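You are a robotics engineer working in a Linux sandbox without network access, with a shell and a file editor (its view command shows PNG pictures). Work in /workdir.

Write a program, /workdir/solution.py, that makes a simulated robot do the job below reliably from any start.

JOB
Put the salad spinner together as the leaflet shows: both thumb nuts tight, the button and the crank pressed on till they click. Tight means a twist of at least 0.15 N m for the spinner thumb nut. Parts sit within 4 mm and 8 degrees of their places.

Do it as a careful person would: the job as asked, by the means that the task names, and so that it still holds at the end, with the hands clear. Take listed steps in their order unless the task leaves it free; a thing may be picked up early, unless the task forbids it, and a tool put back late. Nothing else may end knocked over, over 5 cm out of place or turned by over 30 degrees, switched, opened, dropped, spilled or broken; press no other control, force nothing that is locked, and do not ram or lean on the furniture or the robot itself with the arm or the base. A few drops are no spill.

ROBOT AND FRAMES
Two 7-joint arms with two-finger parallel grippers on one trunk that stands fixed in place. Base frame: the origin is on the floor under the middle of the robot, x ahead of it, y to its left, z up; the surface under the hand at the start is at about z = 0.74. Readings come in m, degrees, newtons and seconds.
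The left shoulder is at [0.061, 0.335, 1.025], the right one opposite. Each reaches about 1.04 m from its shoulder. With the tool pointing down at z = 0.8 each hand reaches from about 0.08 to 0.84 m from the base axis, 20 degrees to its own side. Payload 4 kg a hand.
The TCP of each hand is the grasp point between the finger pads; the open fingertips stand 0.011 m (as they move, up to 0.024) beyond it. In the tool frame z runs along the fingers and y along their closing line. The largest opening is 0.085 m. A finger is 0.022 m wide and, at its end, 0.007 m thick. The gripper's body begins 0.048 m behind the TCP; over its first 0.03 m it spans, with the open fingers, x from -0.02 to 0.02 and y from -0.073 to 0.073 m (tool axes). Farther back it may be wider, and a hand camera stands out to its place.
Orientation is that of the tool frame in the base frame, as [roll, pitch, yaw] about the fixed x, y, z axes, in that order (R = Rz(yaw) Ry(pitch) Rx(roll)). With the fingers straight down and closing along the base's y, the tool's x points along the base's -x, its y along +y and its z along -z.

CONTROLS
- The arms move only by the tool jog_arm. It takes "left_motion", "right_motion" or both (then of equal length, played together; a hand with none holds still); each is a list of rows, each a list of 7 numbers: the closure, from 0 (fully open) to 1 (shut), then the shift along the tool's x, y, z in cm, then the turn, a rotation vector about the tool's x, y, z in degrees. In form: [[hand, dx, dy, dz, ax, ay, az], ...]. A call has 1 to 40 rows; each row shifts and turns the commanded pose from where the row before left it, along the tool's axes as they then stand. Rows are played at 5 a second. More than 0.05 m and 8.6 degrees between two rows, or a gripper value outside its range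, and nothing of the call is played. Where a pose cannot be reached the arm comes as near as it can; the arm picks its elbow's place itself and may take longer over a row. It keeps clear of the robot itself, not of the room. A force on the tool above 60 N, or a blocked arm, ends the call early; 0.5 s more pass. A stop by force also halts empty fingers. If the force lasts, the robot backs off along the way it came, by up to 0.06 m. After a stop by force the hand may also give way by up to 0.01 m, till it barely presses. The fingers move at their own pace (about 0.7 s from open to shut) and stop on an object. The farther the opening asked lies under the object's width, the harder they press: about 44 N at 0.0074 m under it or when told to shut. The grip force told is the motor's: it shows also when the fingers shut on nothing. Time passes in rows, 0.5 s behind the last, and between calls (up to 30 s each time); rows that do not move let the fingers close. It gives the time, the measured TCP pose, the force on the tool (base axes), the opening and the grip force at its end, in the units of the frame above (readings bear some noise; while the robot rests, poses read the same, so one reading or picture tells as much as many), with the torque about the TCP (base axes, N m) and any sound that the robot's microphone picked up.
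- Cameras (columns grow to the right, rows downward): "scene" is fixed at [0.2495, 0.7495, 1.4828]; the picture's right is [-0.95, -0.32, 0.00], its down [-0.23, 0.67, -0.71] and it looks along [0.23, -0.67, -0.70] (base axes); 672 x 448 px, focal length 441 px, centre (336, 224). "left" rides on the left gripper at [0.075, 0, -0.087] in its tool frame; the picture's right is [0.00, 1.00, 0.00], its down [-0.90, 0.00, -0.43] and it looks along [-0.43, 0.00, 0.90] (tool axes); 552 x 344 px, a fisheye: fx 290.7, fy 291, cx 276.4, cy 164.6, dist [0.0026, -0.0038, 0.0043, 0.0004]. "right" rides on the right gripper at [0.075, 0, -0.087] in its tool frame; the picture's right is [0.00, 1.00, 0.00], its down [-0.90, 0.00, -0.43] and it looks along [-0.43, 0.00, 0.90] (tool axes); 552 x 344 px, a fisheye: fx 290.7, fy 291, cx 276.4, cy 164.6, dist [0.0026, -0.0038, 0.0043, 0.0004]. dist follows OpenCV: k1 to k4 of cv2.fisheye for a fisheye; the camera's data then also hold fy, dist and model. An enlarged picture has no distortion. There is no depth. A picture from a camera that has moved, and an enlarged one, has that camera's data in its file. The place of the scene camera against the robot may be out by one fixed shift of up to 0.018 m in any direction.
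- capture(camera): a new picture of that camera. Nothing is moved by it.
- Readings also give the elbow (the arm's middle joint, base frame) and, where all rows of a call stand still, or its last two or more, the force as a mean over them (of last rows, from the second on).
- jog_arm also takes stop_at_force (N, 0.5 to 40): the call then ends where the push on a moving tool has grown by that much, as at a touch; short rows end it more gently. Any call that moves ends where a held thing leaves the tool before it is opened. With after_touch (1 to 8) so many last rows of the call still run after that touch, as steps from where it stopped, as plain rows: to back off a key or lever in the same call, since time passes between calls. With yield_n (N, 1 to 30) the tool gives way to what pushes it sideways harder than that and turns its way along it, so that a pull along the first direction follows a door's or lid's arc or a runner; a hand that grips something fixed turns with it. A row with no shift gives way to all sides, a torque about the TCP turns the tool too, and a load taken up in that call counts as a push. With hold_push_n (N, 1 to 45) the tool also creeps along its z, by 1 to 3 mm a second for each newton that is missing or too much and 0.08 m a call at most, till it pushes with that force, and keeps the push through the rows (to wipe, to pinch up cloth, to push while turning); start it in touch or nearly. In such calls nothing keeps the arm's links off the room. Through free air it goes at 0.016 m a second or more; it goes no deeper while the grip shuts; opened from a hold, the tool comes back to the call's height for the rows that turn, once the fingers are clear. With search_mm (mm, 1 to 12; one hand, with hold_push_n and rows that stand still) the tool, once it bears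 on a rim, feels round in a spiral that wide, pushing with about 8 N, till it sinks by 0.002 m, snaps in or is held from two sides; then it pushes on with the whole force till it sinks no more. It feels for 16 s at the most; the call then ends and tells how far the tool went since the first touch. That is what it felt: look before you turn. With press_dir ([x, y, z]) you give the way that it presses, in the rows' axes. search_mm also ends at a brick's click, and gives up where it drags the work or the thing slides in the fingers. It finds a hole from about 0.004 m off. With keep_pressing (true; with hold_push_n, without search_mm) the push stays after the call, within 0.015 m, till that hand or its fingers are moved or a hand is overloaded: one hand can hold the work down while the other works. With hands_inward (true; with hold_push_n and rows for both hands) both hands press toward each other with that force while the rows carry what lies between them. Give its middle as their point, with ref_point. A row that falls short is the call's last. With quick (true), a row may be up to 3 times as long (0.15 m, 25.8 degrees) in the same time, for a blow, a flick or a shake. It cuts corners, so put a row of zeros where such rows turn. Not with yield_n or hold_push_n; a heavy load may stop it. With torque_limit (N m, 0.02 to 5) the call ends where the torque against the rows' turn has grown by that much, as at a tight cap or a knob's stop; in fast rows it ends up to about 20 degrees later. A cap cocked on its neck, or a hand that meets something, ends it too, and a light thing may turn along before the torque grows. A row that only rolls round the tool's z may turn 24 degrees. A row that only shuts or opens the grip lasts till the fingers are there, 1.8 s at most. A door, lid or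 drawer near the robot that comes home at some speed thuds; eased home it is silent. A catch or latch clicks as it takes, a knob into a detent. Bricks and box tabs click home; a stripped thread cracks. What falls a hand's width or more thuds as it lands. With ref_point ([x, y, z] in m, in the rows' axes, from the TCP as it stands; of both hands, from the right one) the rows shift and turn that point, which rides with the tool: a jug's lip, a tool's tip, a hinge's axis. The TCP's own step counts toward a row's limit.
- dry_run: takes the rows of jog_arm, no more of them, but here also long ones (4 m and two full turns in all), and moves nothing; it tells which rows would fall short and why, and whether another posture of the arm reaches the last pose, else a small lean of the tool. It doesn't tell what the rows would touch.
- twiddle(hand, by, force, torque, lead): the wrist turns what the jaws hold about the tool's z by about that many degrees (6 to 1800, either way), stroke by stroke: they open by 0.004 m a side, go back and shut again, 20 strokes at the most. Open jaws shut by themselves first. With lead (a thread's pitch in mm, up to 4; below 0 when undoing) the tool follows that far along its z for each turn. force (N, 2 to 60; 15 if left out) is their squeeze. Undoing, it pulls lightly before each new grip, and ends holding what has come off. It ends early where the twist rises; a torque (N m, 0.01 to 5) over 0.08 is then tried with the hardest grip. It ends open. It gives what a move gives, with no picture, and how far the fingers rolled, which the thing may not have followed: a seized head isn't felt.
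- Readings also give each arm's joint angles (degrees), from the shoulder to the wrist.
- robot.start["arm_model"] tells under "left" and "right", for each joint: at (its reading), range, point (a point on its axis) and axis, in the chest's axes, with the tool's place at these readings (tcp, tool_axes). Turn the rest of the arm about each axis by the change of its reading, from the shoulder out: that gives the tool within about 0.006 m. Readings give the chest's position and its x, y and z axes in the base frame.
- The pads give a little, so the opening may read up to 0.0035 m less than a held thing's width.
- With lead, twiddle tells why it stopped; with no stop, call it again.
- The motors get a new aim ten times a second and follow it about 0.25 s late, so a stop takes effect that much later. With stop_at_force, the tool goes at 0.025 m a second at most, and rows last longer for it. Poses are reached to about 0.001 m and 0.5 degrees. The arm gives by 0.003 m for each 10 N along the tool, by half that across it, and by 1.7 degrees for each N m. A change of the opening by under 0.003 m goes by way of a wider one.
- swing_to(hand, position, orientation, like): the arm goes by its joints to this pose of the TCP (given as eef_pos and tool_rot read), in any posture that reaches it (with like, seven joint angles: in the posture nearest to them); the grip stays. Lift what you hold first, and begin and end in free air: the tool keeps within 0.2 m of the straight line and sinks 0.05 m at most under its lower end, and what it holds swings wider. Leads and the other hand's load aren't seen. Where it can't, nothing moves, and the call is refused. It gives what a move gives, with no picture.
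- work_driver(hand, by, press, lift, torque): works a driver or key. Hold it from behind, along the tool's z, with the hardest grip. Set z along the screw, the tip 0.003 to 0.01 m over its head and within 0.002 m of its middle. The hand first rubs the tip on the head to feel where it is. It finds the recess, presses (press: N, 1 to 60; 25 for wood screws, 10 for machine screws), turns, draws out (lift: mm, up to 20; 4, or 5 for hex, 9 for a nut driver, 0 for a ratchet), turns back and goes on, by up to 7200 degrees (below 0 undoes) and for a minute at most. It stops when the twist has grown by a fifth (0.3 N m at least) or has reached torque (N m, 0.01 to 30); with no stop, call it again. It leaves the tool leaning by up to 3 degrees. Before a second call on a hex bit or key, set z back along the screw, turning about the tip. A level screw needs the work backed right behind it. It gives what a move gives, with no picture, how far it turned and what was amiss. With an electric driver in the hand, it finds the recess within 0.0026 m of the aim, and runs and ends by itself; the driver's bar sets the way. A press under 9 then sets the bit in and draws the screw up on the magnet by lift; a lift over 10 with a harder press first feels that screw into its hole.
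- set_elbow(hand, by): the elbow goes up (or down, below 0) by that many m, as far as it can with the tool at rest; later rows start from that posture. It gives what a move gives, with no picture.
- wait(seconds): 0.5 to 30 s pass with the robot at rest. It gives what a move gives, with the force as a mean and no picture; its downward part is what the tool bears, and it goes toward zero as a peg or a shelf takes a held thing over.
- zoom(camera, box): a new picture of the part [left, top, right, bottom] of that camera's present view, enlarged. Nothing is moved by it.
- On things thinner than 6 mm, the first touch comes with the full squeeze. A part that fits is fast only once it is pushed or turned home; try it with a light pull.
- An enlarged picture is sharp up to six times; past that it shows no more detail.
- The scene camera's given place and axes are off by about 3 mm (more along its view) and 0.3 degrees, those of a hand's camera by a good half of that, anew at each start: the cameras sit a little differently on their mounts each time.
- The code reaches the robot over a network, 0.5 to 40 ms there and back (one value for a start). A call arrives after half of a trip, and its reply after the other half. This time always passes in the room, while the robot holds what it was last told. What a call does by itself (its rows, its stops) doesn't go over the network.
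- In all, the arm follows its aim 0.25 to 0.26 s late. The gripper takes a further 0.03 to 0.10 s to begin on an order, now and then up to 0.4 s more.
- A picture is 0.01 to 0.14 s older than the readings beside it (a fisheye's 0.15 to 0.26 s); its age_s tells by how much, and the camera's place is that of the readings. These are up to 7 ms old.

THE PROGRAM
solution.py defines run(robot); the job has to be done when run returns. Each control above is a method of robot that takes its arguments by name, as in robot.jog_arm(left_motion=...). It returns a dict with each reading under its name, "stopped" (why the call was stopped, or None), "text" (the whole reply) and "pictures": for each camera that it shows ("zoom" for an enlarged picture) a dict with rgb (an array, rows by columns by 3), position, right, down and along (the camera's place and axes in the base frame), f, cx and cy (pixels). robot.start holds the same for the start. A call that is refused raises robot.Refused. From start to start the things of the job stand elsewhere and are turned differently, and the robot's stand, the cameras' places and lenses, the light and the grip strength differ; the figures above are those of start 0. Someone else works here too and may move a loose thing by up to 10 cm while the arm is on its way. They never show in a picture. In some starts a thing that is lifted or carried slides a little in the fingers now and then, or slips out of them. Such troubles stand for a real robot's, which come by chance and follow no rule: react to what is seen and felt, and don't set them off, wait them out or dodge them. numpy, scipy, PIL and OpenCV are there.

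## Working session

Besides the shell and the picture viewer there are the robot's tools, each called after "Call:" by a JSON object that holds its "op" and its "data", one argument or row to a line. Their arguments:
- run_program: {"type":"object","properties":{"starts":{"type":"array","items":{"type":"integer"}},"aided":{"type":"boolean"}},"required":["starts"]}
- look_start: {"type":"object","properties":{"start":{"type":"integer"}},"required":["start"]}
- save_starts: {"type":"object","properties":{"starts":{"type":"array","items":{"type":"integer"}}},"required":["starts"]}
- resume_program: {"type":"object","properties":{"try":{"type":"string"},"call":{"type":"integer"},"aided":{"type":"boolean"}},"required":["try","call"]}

Start 0 reads:
time: 0.0
left_eef_pos: [0.4478, 0.1041, 1.0637]
left_tool_rot: [180.0, 0.0, 180.0]
left_force: [-0.4, -0.1, 0.0]
left_moment: [-0.01, -0.02, 0.0]
left_finger_gap: 0.0854
left_gripper_force: 0.1
left_joint angles: [13.3, 21.2, -25.0, 79.1, 8.9, 81.6, 141.9]
left_elbow: [0.2069, 0.2989, 1.4172]
right_eef_pos: [0.4933, -0.2286, 1.0567]
right_tool_rot: [180.0, 0.1, 180.0]
right_force: [-1.2, -1.2, -0.7]
right_moment: [0.05, 0.0, 0.01]
right_finger_gap: 0.0848
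right_gripper_force: 0.0
right_joint angles: [-25.8, 32.6, -67.3, 80.3, 29.9, 86.4, 140.1]
right_elbow: [0.2544, -0.4339, 1.3854]
chest position: [-0.0001, 0.0001, 1.0248]
chest axes: [[1.0, 0.0004, 0.0], [-0.0004, 1.0, 0.0], [0.0, 0.0, 1.0]]
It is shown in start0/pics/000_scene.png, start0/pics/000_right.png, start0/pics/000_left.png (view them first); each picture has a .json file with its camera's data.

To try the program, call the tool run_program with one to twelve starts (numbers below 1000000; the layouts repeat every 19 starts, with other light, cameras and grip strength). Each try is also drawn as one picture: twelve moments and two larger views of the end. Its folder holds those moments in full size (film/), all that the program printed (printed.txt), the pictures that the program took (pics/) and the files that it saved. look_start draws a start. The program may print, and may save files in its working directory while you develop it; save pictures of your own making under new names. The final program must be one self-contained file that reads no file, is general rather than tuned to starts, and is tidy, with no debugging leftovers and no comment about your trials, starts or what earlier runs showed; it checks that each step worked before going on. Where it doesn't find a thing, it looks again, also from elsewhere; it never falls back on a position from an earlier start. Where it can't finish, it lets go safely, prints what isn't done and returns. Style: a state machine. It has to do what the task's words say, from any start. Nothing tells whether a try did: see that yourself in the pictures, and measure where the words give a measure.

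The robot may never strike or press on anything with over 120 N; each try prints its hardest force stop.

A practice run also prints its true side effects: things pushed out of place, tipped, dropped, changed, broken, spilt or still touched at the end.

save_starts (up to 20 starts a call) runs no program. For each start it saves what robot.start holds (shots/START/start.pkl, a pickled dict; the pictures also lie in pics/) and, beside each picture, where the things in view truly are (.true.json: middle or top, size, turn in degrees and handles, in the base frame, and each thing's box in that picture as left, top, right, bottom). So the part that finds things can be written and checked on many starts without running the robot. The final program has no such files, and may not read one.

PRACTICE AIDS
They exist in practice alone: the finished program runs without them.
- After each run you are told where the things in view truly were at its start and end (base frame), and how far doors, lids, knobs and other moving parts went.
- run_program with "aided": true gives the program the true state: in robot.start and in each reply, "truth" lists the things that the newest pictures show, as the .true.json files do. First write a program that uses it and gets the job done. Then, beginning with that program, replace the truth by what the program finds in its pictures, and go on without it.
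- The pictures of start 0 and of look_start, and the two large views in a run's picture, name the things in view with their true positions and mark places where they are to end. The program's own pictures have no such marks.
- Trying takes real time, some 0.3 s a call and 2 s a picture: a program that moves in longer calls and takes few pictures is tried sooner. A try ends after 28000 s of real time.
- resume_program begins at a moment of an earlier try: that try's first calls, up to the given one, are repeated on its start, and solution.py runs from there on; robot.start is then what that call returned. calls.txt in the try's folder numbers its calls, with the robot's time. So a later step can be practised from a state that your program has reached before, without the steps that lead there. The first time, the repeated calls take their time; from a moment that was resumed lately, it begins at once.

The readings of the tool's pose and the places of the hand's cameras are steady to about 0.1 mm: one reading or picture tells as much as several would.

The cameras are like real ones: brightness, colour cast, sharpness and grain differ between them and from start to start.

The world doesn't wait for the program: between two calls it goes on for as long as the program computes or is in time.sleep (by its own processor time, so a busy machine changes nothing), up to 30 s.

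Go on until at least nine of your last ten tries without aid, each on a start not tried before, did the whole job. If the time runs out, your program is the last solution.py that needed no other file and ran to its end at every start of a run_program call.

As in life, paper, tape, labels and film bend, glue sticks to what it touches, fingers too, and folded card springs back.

```bash
cd /workdir; ls -laR . | head -50; cat start0/pics/*.json; nproc; free -g; python3 -c "import cv2,scipy,numpy;print(cv2.__version__,scipy.__version__,numpy.__version__)"
```

```text
.:
total 16
drwxr-xr-x  4 agent agent 4096 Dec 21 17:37 .
drwxr-xr-x 22 root  root  4096 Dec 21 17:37 ..
drwxr-xr-x  2 agent agent 4096 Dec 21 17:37 pics
drwxr-xr-x  3 agent agent 4096 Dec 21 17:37 start0

./pics:
total 8
drwxr-xr-x 2 agent agent 4096 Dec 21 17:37 .
drwxr-xr-x 4 agent agent 4096 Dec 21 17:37 ..

./start0:
total 12
drwxr-xr-x 3 agent agent 4096 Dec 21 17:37 .
drwxr-xr-x 4 agent agent 4096 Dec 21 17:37 ..
drwxr-xr-x 2 agent agent 4096 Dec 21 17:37 pics

./start0/pics:
total 1028
drwxr-xr-x 2 agent agent   4096 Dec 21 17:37 .
drwxr-xr-x 3 agent agent   4096 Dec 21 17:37 ..
-rw-r--r-- 1 agent agent    270 Jan  1  1970 000_left.json
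-rw-r--r-- 1 agent agent 285264 Jan  1  1970 000_left.png
-rw-r--r-- 1 agent agent    267 Jan  1  1970 000_right.json
-rw-r--r-- 1 agent agent 289400 Jan  1  1970 000_right.png
-rw-r--r-- 1 agent agent    196 Jan  1  1970 000_scene.json
-rw-r--r-- 1 agent agent 451107 Jan  1  1970 000_scene.png
{"position": [0.372, 0.1042, 1.1497], "right": [-0.0024, 1.0, 0.0008], "down": [0.9027, 0.0019, 0.4304], "along": [0.4304, 0.0017, -0.9027], "f": 290.7, "cx": 276.4, "cy": 164.6, "fy": 291.0, "dist": [0.0026, -0.0038, 0.0043, 0.0004], "model": "fisheye", "age_s": 0.222}{"position": [0.4185, -0.2285, 1.1444], "right": [-0.0018, 1.0, 0.0014], "down": [0.902, 0.001, 0.4318], "along": [0.4318, 0.002, -0.902], "f": 290.7, "cx": 276.4, "cy": 164.6, "fy": 291.0, "dist": [0.0026, -0.0038, 0.0043, 0.0004], "model": "fisheye", "age_s": 0.19}{"position": [0.2495, 0.7495, 1.4828], "right": [-0.946, -0.3242, 0.0], "down": [-0.2285, 0.6666, -0.7095], "along": [0.23, -0.6712, -0.7047], "f": 441.2, "cx": 336.0, "cy": 224.0, "age_s": 0.041}2
               total        used        free      shared  buff/cache   available
Mem:               3           0           3           0           0           3
Swap:              0           0           0
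4.12.0 1.16.1 2.3.5
```

View /workdir/start0/pics/000_scene.png

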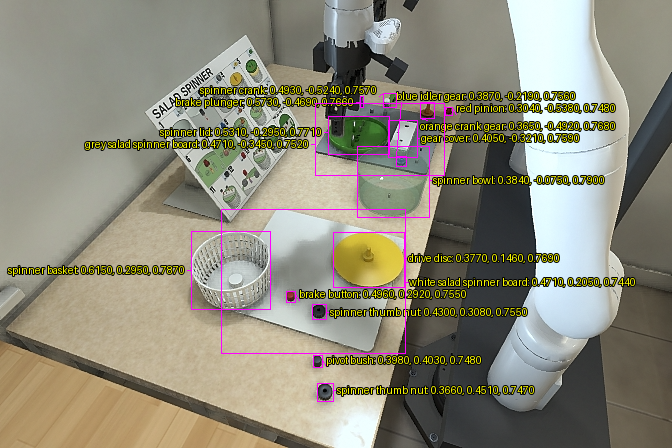

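View /workdir/start0/pics/000_right.png

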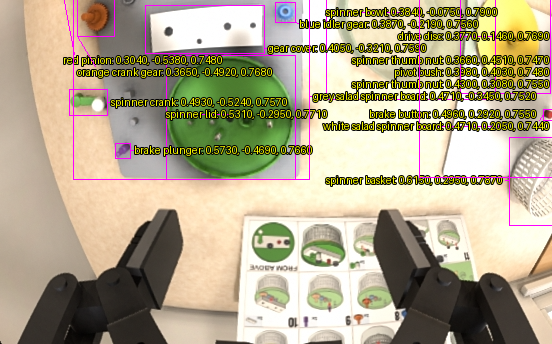

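View /workdir/start0/pics/000_left.png

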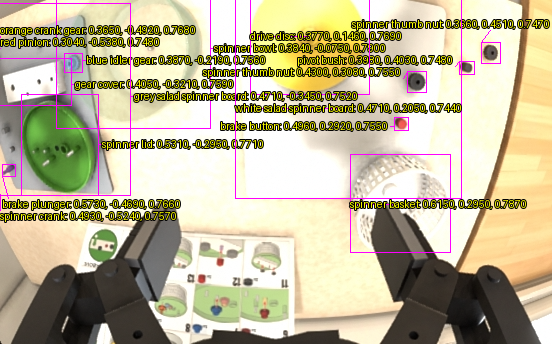

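Call:
{"op": "save_starts", "data": {
  "starts": [0,1,2,3,4,5,6,7,8,9,10,11,12,13,14,15,16,17,18]
}}

```text
shots/0: start.pkl, pics/000_scene.true.json, pics/000_right.true.json, pics/000_left.true.json
shots/1: start.pkl, pics/000_scene.true.json, pics/000_right.true.json, pics/000_left.true.json
shots/2: start.pkl, pics/000_scene.true.json, pics/000_right.true.json, pics/000_left.true.json
shots/3: start.pkl, pics/000_scene.true.json, pics/000_right.true.json, pics/000_left.true.json
shots/4: start.pkl, pics/000_scene.true.json, pics/000_right.true.json, pics/000_left.true.json
shots/5: start.pkl, pics/000_scene.true.json, pics/000_right.true.json, pics/000_left.true.json
shots/6: start.pkl, pics/000_scene.true.json, pics/000_right.true.json, pics/000_left.true.json
shots/7: start.pkl, pics/000_scene.true.json, pics/000_right.true.json, pics/000_left.true.json
shots/8: start.pkl, pics/000_scene.true.json, pics/000_right.true.json, pics/000_left.true.json
shots/9: start.pkl, pics/000_scene.true.json, pics/000_right.true.json, pics/000_left.true.json
shots/10: start.pkl, pics/000_scene.true.json, pics/000_right.true.json, pics/000_left.true.json
shots/11: start.pkl, pics/000_scene.true.json, pics/000_right.true.json, pics/000_left.true.json
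shots/12: start.pkl, pics/000_scene.true.json, pics/000_right.true.json, pics/000_left.true.json
shots/13: start.pkl, pics/000_scene.true.json, pics/000_right.true.json, pics/000_left.true.json
shots/14: start.pkl, pics/000_scene.true.json, pics/000_right.true.json, pics/000_left.true.json
shots/15: start.pkl, pics/000_scene.true.json, pics/000_right.true.json, pics/000_left.true.json
shots/16: start.pkl, pics/000_scene.true.json, pics/000_right.true.json, pics/000_left.true.json
shots/17: start.pkl, pics/000_scene.true.json, pics/000_right.true.json, pics/000_left.true.json
shots/18: start.pkl, pics/000_scene.true.json, pics/000_right.true.json, pics/000_left.true.json
```

```bash
cd /workdir; cat > solution.py <<'EOF'
def run(robot):
    print({k:v for k,v in robot.start.items() if k!='pictures'})
    r=robot.zoom(camera='scene', box=[135,25,300,230])
    print(r['text'])
    r=robot.zoom(camera='scene', box=[170,30,290,120])
    r=robot.zoom(camera='scene', box=[150,80,270,170])
    r=robot.zoom(camera='scene', box=[170,130,290,220])
    r=robot.zoom(camera='scene', box=[310,80,470,190])
    r=robot.zoom(camera='scene', box=[270,220,420,330])
    r=robot.zoom(camera='right', box=[230,200,500,344])
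    r=robot.zoom(camera='right', box=[60,0,320,190])
    print(r['text'])
    print({k:v for k,v in r['pictures']['zoom'].items() if k!='rgb'}, r['pictures']['zoom']['rgb'].shape)
EOF
```

```text
(no output)
```

Call:
{"op": "run_program", "data": {
  "starts": [0],
  "aided": true
}}

```text
start 0: the program ran to its end; ended at 0 s after 8 calls; force stops 0; side effects: none; picture: runs/002_start0/film.png
truly, at the start (base frame, m): spinner bowl middle [0.384, -0.075, 0.79], turned 1.0 degrees; pivot bush middle [0.398, 0.403, 0.748], turned 71.0 degrees; spinner basket middle [0.615, 0.295, 0.787], turned 162.0 degrees; drive disc middle [0.377, 0.146, 0.769], turned 10.0 degrees; spinner lid middle [0.531, -0.295, 0.771], turned -90.0 degrees; red pinion middle [0.304, -0.538, 0.748], turned 22.0 degrees; blue idler gear middle [0.387, -0.219, 0.756], turned 62.0 degrees; orange crank gear middle [0.365, -0.492, 0.768], turned -144.0 degrees; brake plunger middle [0.573, -0.469, 0.766], turned -123.0 degrees; gear cover middle [0.405, -0.321, 0.759], turned -90.0 degrees; spinner thumb nut middle [0.366, 0.451, 0.747], turned 90.0 degrees; spinner thumb nut middle [0.43, 0.308, 0.755], turned -13.0 degrees; brake button middle [0.496, 0.292, 0.755], turned -62.0 degrees; spinner crank middle [0.493, -0.524, 0.757], turned 169.0 degrees; grey salad spinner board middle [0.471, -0.345, 0.752], turned -90.0 degrees; white salad spinner board middle [0.471, 0.205, 0.744], turned -90.0 degrees
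truly, at the end (base frame, m): spinner bowl middle [0.384, -0.075, 0.79], turned 1.0 degrees; pivot bush middle [0.398, 0.403, 0.748], turned 71.0 degrees; spinner basket middle [0.615, 0.295, 0.787], turned 162.0 degrees; drive disc middle [0.377, 0.146, 0.769], turned 10.0 degrees; spinner lid middle [0.531, -0.295, 0.771], turned -90.0 degrees; red pinion middle [0.304, -0.538, 0.748], turned 22.0 degrees; blue idler gear middle [0.387, -0.219, 0.756], turned 62.0 degrees; orange crank gear middle [0.365, -0.492, 0.768], turned -144.0 degrees; brake plunger middle [0.573, -0.469, 0.766], turned -123.0 degrees; gear cover middle [0.405, -0.321, 0.759], turned -90.0 degrees; spinner thumb nut middle [0.366, 0.451, 0.747], turned 90.0 degrees; spinner thumb nut middle [0.43, 0.308, 0.755], turned -13.0 degrees; brake button middle [0.496, 0.292, 0.755], turned -62.0 degrees; spinner crank middle [0.493, -0.524, 0.757], turned 169.0 degrees; grey salad spinner board middle [0.471, -0.345, 0.752], turned -90.0 degrees; white salad spinner board middle [0.471, 0.205, 0.744], turned -90.0 degrees
 'yaw': -13.0, 'tilt': 0, 'foot_top_z': [0.748, 0.762]}, {'name': 'brake button', 'centre': [0.496, 0.292, 0.755], 'size': [0.016, 0.016, 0.014], 'yaw': -62.0, 'tilt': 0, 'foot_top_z': [0.748, 0.762]}, {'name': 'spinner crank', 'centre': [0.493, -0.524, 0.757], 'size': [0.02, 0.063, 0.046], 'yaw': 169.0, 'tilt': 22, 'foot_top_z': [0.724, 0.79]}, {'name': 'grey salad spinner board', 'centre': [0.471, -0.345, 0.752], 'size': [0.3, 0.32, 0.024], 'yaw': -90.0, 'tilt': 0, 'foot_top_z': [0.74, 0.764]}, {'name': 'white salad spinner board', 'centre': [0.471, 0.205, 0.744], 'size': [0.3, 0.32, 0.008], 'yaw': -90.0, 'tilt': 0, 'foot_top_z': [0.74, 0.748]}], 'arm_model': {'left': {'at': [13.34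, 21.22, -24.97, 79.06, 8.88, 81.65, 141.86], 'range': [[-175.0, 175.0], [-126.0, 126.0], [-175.0, 175.0], [2.0, 145.0], [-175.0, 175.0], [-117.0, 117.0], [-175.0, 175.0]], 'point': [[0.06, 0.33, -0.1284], [0.0612, 0.3352, 0.0], [0.1368, 0.3239, 0.1961], [0.2072, 0.3012, 0.3932], [0.3656, 0.1689, 0.3639], [0.448, 0.1041, 0.3485], [0.4479, 0.1039, 0.1811]], 'axis': [[0.0, 0.0, -1.0], [0.2308, 0.973, 0.0], [0.3522, -0.0836, 0.9322], [0.5921, 0.7912, -0.1528], [0.7785, -0.6106, -0.1452], [0.6172, 0.7868, 0.0], [0.0, 0.0, -1.0]], 'slides': [False, False, False, False, False, False, False], 'tcp': [0.4479, 0.1039, 0.039], 'tool_axes': [[-1.0, -0.0004, 0.0], [-0.0004, 1.0, 0.0], [0.0, 0.0, -1.0]]}, 'right': {'at': [-25.79, 32.57, -67.29, 80.25, 29.86, 86.35, 140.13], 'range': [[-175.0, 175.0], [-126.0, 126.0], [-175.0, 175.0], [2.0, 145.0], [-175.0, 175.0], [-117.0, 117.0], [-175.0, 175.0]], 'point': [[0.06, -0.33, -0.1284], [0.0577, -0.3348, 0.0], [0.1569, -0.3899, 0.1773], [0.2554, -0.4348, 0.3577], [0.4118, -0.2971, 0.348], [0.4928, -0.2293, 0.3414], [0.493, -0.229, 0.1739]], 'axis': [[0.0, 0.0, 1.0], [0.4351, 0.9004, 0.0], [-0.4847, 0.2343, -0.8427], [-0.532, 0.6858, 0.4966], [-0.7663, -0.6394, 0.0621], [-0.6407, 0.7678, -0.0004], [-0.0015, -0.0007, 1.0]], 'slides': [False, False, False, False, False, False, False], 'tcp': [0.4932, -0.2289, 0.0319], 'tool_axes': [[-1.0, 0.0005, -0.0015], [0.0005, 1.0, 0.0007], [0.0015, 0.0007, -1.0]]}}}
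2.19 times; it has an f, cx and cy of its own
1.53 times; it has an f, cx and cy of its own
{'position': array([ 0.4184, -0.2288,  1.1443]), 'right': array([-0.001 ,  1.    ,  0.0013]), 'down': array([9.019e-01, 4.000e-04, 4.318e-01]), 'along': array([ 0.4318,  0.0016, -0.9019]), 'f': 444.0, 'cx': 476.4, 'cy': 432.9, 'age_s': 0.183} (552, 552, 3)
```

```bash
cd /workdir; ls -R runs | head -60; cat runs/002_start0/printed.txt | head -c 7000; echo; cat shots/0/pics/000_scene.true.json; cat runs/002_start0/calls.txt
```

```text
runs:
002_start0

runs/002_start0:
calls.txt
film
film.png
pics
printed.txt
solution.py

runs/002_start0/film:
00_0s.png
01_0s.png
02_0s.png
03_0s.png
04_0s.png
05_0s.png
06_0s.png
07_0s.png
08_0s.png
09_0s.png
10_0s.png
11_0s.png

runs/002_start0/pics:
000_left.json
000_left.png
000_right.json
000_right.png
000_scene.json
000_scene.png
001_zoom.json
001_zoom.png
002_zoom.json
002_zoom.png
003_zoom.json
003_zoom.png
004_zoom.json
004_zoom.png
005_zoom.json
005_zoom.png
006_zoom.json
006_zoom.png
007_zoom.json
007_zoom.png
008_zoom.json
008_zoom.png
{'stopped': None, 'text': 'time: 0.0\nleft_eef_pos: [0.4478, 0.1041, 1.0637]\nleft_tool_rot: [180.0, 0.0, 180.0]\nleft_force: [-0.4, -0.1, 0.0]\nleft_moment: [-0.01, -0.02, 0.0]\nleft_finger_gap: 0.0854\nleft_gripper_force: 0.1\nleft_joint angles: [13.3, 21.2, -25.0, 79.1, 8.9, 81.6, 141.9]\nleft_elbow: [0.2069, 0.2989, 1.4172]\nright_eef_pos: [0.4933, -0.2286, 1.0567]\nright_tool_rot: [180.0, 0.1, 180.0]\nright_force: [-1.2, -1.2, -0.7]\nright_moment: [0.05, 0.0, 0.01]\nright_finger_gap: 0.0848\nright_gripper_force: 0.0\nright_joint angles: [-25.8, 32.6, -67.3, 80.3, 29.9, 86.4, 140.1]\nright_elbow: [0.2544, -0.4339, 1.3854]\nchest position: [-0.0001, 0.0001, 1.0248]\nchest axes: [[1.0, 0.0004, 0.0], [-0.0004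, 1.0, 0.0], [0.0, 0.0, 1.0]]', 'time': 0.0, 'left_eef_pos': [0.4478, 0.1041, 1.0637], 'left_tool_rot': [180.0, 0.0, 180.0], 'left_force': [-0.4, -0.1, 0.0], 'left_moment': [-0.01, -0.02, 0.0], 'left_finger_gap': 0.0854, 'left_gripper_force': 0.1, 'left_joint angles': [13.3, 21.2, -25.0, 79.1, 8.9, 81.6, 141.9], 'left_elbow': [0.2069, 0.2989, 1.4172], 'right_eef_pos': [0.4933, -0.2286, 1.0567], 'right_tool_rot': [180.0, 0.1, 180.0], 'right_force': [-1.2, -1.2, -0.7], 'right_moment': [0.05, 0.0, 0.01], 'right_finger_gap': 0.0848, 'right_gripper_force': 0.0, 'right_joint angles': [-25.8, 32.6, -67.3, 80.3, 29.9, 86.4, 140.1], 'right_elbow': [0.2544, -0.4339, 1.3854], 'chest position': [-0.0001, 0.0001, 1.0248], 'chest axes': [[1.0, 0.0004, 0.0], [-0.0004, 1.0, 0.0], [0.0, 0.0, 1.0]], 'truth': [{'name': 'spinner bowl', 'centre': [0.384, -0.075, 0.79], 'size': [0.17, 0.17, 0.1], 'yaw': 1.0, 'tilt': 0, 'foot_top_z': [0.74, 0.84]}, {'name': 'pivot bush', 'centre': [0.398, 0.403, 0.748], 'size': [0.016, 0.016, 0.016], 'yaw': 71.0, 'tilt': 0, 'foot_top_z': [0.74, 0.756]}, {'name': 'spinner basket', 'centre': [0.615, 0.295, 0.787], 'size': [0.151, 0.151, 0.078], 'yaw': 162.0, 'tilt': 0, 'foot_top_z': [0.748, 0.826]}, {'name': 'drive disc', 'centre': [0.377, 0.146, 0.769], 'size': [0.153, 0.153, 0.042], 'yaw': 10.0, 'tilt': 0, 'foot_top_z': [0.748, 0.79]}, {'name': 'spinner lid', 'centre': [0.531, -0.295, 0.771], 'size': [0.176, 0.176, 0.046], 'yaw': -90.0, 'tilt': 0, 'foot_top_z': [0.748, 0.794]}, {'name': 'red pinion', 'centre': [0.304, -0.538, 0.748], 'size': [0.02, 0.02, 0.017], 'yaw': 22.0, 'tilt': 0, 'foot_top_z': [0.74, 0.757]}, {'name': 'blue idler gear', 'centre': [0.387, -0.219, 0.756], 'size': [0.024, 0.024, 0.017], 'yaw': 62.0, 'tilt': 0, 'foot_top_z': [0.748, 0.765]},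 {'name': 'orange crank gear', 'centre': [0.365, -0.492, 0.768], 'size': [0.04, 0.04, 0.04], 'yaw': -144.0, 'tilt': 0, 'foot_top_z': [0.748, 0.788]}, {'name': 'brake plunger', 'centre': [0.573, -0.469, 0.766], 'size': [0.013, 0.013, 0.036], 'yaw': -123.0, 'tilt': 0, 'foot_top_z': [0.748, 0.784]}, {'name': 'gear cover', 'centre': [0.405, -0.321, 0.759], 'size': [0.146, 0.052, 0.023], 'yaw': -90.0, 'tilt': 0, 'foot_top_z': [0.748, 0.771]}, {'name': 'spinner thumb nut', 'centre': [0.366, 0.451, 0.747], 'size': [0.025, 0.025, 0.014], 'yaw': 90.0, 'tilt': 0, 'foot_top_z': [0.74, 0.754]}, {'name': 'spinner thumb nut', 'centre': [0.43, 0.308, 0.755], 'size': [0.025, 0.025, 0.014], 'yaw': -13.0, 'tilt': 0, 'foot_top_z': [0.748, 0.762]}, {'name': 'brake button', 'centre': [0.496, 0.292, 0.755], 'size': [0.016, 0.016, 0.014], 'yaw': -62.0, 'tilt': 0, 'foot_top_z': [0.748, 0.762]}, {'name': 'spinner crank', 'centre': [0.493, -0.524, 0.757], 'size': [0.02, 0.063, 0.046], 'yaw': 169.0, 'tilt': 22, 'foot_top_z': [0.724, 0.79]}, {'name': 'grey salad spinner board', 'centre': [0.471, -0.345, 0.752], 'size': [0.3, 0.32, 0.024], 'yaw': -90.0, 'tilt': 0, 'foot_top_z': [0.74, 0.764]}, {'name': 'white salad spinner board', 'centre': [0.471, 0.205, 0.744], 'size': [0.3, 0.32, 0.008], 'yaw': -90.0, 'tilt': 0, 'foot_top_z': [0.74, 0.748]}], 'arm_model': {'left': {'at': [13.34, 21.22, -24.97, 79.06, 8.88, 81.65, 141.86], 'range': [[-175.0, 175.0], [-126.0, 126.0], [-175.0, 175.0], [2.0, 145.0], [-175.0, 175.0], [-117.0, 117.0], [-175.0, 175.0]], 'point': [[0.06, 0.33, -0.1284], [0.0612, 0.3352, 0.0], [0.1368, 0.3239, 0.1961], [0.2072, 0.3012, 0.3932], [0.3656, 0.1689, 0.3639], [0.448, 0.1041, 0.3485], [0.4479, 0.1039, 0.1811]], 'axis': [[0.0, 0.0, -1.0], [0.2308, 0.973, 0.0], [0.3522, -0.0836, 0.9322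], [0.5921, 0.7912, -0.1528], [0.7785, -0.6106, -0.1452], [0.6172, 0.7868, 0.0], [0.0, 0.0, -1.0]], 'slides': [False, False, False, False, False, False, False], 'tcp': [0.4479, 0.1039, 0.039], 'tool_axes': [[-1.0, -0.0004, 0.0], [-0.0004, 1.0, 0.0], [0.0, 0.0, -1.0]]}, 'right': {'at': [-25.79, 32.57, -67.29, 80.25, 29.86, 86.35, 140.13], 'range': [[-175.0, 175.0], [-126.0, 126.0], [-175.0, 175.0], [2.0, 145.0], [-175.0, 175.0], [-117.0, 117.0], [-175.0, 175.0]], 'point': [[0.06, -0.33, -0.1284], [0.0577, -0.3348, 0.0], [0.1569, -0.3899, 0.1773], [0.2554, -0.4348, 0.3577], [0.4118, -0.2971, 0.348], [0.4928, -0.2293, 0.3414], [0.493, -0.229, 0.1739]], 'axis': [[0.0, 0.0, 1.0], [0.4351, 0.9004, 0.0], [-0.4847, 0.2343, -0.8427], [-0.532, 0.6858, 0.4966], [-0.7663, -0.6394, 0.0621], [-0.6407, 0.7678, -0.0004], [-0.0015, -0.0007, 1.0]], 'slides': [False, False, False, False, False, False, False], 'tcp': [0.4932, -0.2289, 0.0319], 'tool_axes': [[-1.0, 0.0005, -0.0015], [0.0005, 1.0, 0.0007], [0.0015, 0.0007, -1.0]]}}}
2.19 times; it has an f, cx and cy of its own
1.53 times; it has an f, cx and cy of its own
{'position': array([ 0.4184, -0.2288,  1.1443]), 'right': array([-0.001 ,  1.    ,  0.0013]), 'down': array([9.019e-01, 4.000e-04, 4.318e-01]), 'along': array([ 0.4318,  0.0016, -0.9019]), 'f': 444.0, 'cx': 476.4, 'cy': 432.9, 'age_s': 0.183} (552, 552, 3)

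{"time_s": 0.0, "things": [{"name": "spinner bowl", "centre": [0.384, -0.075, 0.79], "size": [0.17, 0.17, 0.1], "yaw": 1.0, "tilt": 0, "foot_top_z": [0.74, 0.84], "box": [357, 146, 429, 217]}, {"name": "pivot bush", "centre": [0.398, 0.403, 0.748], "size": [0.016, 0.016, 0.016], "yaw": 71.0, "tilt": 0, "foot_top_z": [0.74, 0.756], "box": [313, 355, 322, 367]}, {"name": "spinner basket", "centre": [0.615, 0.295, 0.787], "size": [0.151, 0.151, 0.078], "yaw": 162.0, "tilt": 0, "foot_top_z": [0.748, 0.826], "box": [191, 231, 270, 309]}, {"name": "drive disc", "centre": [0.377, 0.146, 0.769], "size": [0.153, 0.153, 0.042], "yaw": 10.0, "tilt": 0, "foot_top_z": [0.748, 0.79], "box": [333, 232, 404, 287]}, {"name": "spinner lid", "centre": [0.531, -0.295, 0.771], "size": [0.176, 0.176, 0.046], "yaw": -90.0, "tilt": 0, "foot_top_z": [0.748, 0.794], "box": [328, 116, 389, 154]}, {"name": "red pinion", "centre": [0.304, -0.538, 0.748], "size": [0.02, 0.02, 0.017], "yaw": 22.0, "tilt": 0, "foot_top_z": [0.74, 0.757], "box": [445, 107, 452, 115]}, {"name": "blue idler gear", "centre": [0.387, -0.219, 0.756], "size": [0.024, 0.024, 0.017], "yaw": 62.0, "tilt": 0, "foot_top_z": [0.748, 0.765], "box": [396, 156, 406, 166]}, {"name": "orange crank gear", "centre": [0.365, -0.492, 0.768], "size": [0.04, 0.04, 0.04], "yaw": -144.0, "tilt": 0, "foot_top_z": [0.748, 0.788], "box": [420, 102, 434, 118]}, {"name": "brake plunger", "centre": [0.573, -0.469, 0.766], "size": [0.013, 0.013, 0.036], "yaw": -123.0, "tilt": 0, "foot_top_z": [0.748, 0.784], "box": [360, 96, 363, 107]}, {"name": "gear cover", "centre": [0.405, -0.321, 0.759], "size": [0.146, 0.052, 0.023], "yaw": -90.0, "tilt": 0, "foot_top_z": [0.748, 0.771], "box": [388, 120, 417, 157]}, {"name": "spinner thumb nut", "centre": [0.366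, 0.451, 0.747], "size": [0.025, 0.025, 0.014], "yaw": 90.0, "tilt": 0, "foot_top_z": [0.74, 0.754], "box": [317, 383, 333, 401]}, {"name": "spinner thumb nut", "centre": [0.43, 0.308, 0.755], "size": [0.025, 0.025, 0.014], "yaw": -13.0, "tilt": 0, "foot_top_z": [0.748, 0.762], "box": [312, 304, 326, 319]}, {"name": "brake button", "centre": [0.496, 0.292, 0.755], "size": [0.016, 0.016, 0.014], "yaw": -62.0, "tilt": 0, "foot_top_z": [0.748, 0.762], "box": [286, 291, 295, 302]}, {"name": "spinner crank", "centre": [0.493, -0.524, 0.757], "size": [0.02, 0.063, 0.046], "yaw": 169.0, "tilt": 22, "foot_top_z": [0.724, 0.79], "box": [383, 93, 396, 107]}, {"name": "grey salad spinner board", "centre": [0.471, -0.345, 0.752], "size": [0.3, 0.32, 0.024], "yaw": -90.0, "tilt": 0, "foot_top_z": [0.74, 0.764], "box": [315, 103, 444, 175]}, {"name": "white salad spinner board", "centre": [0.471, 0.205, 0.744], "size": [0.3, 0.32, 0.008], "yaw": -90.0, "tilt": 0, "foot_top_z": [0.74, 0.748], "box": [221, 209, 405, 353]}]}1 0.1 s zoom
2 0.1 s zoom
3 0.1 s zoom
4 0.1 s zoom
5 0.2 s zoom
6 0.2 s zoom
7 0.2 s zoom
8 0.3 s zoom
```

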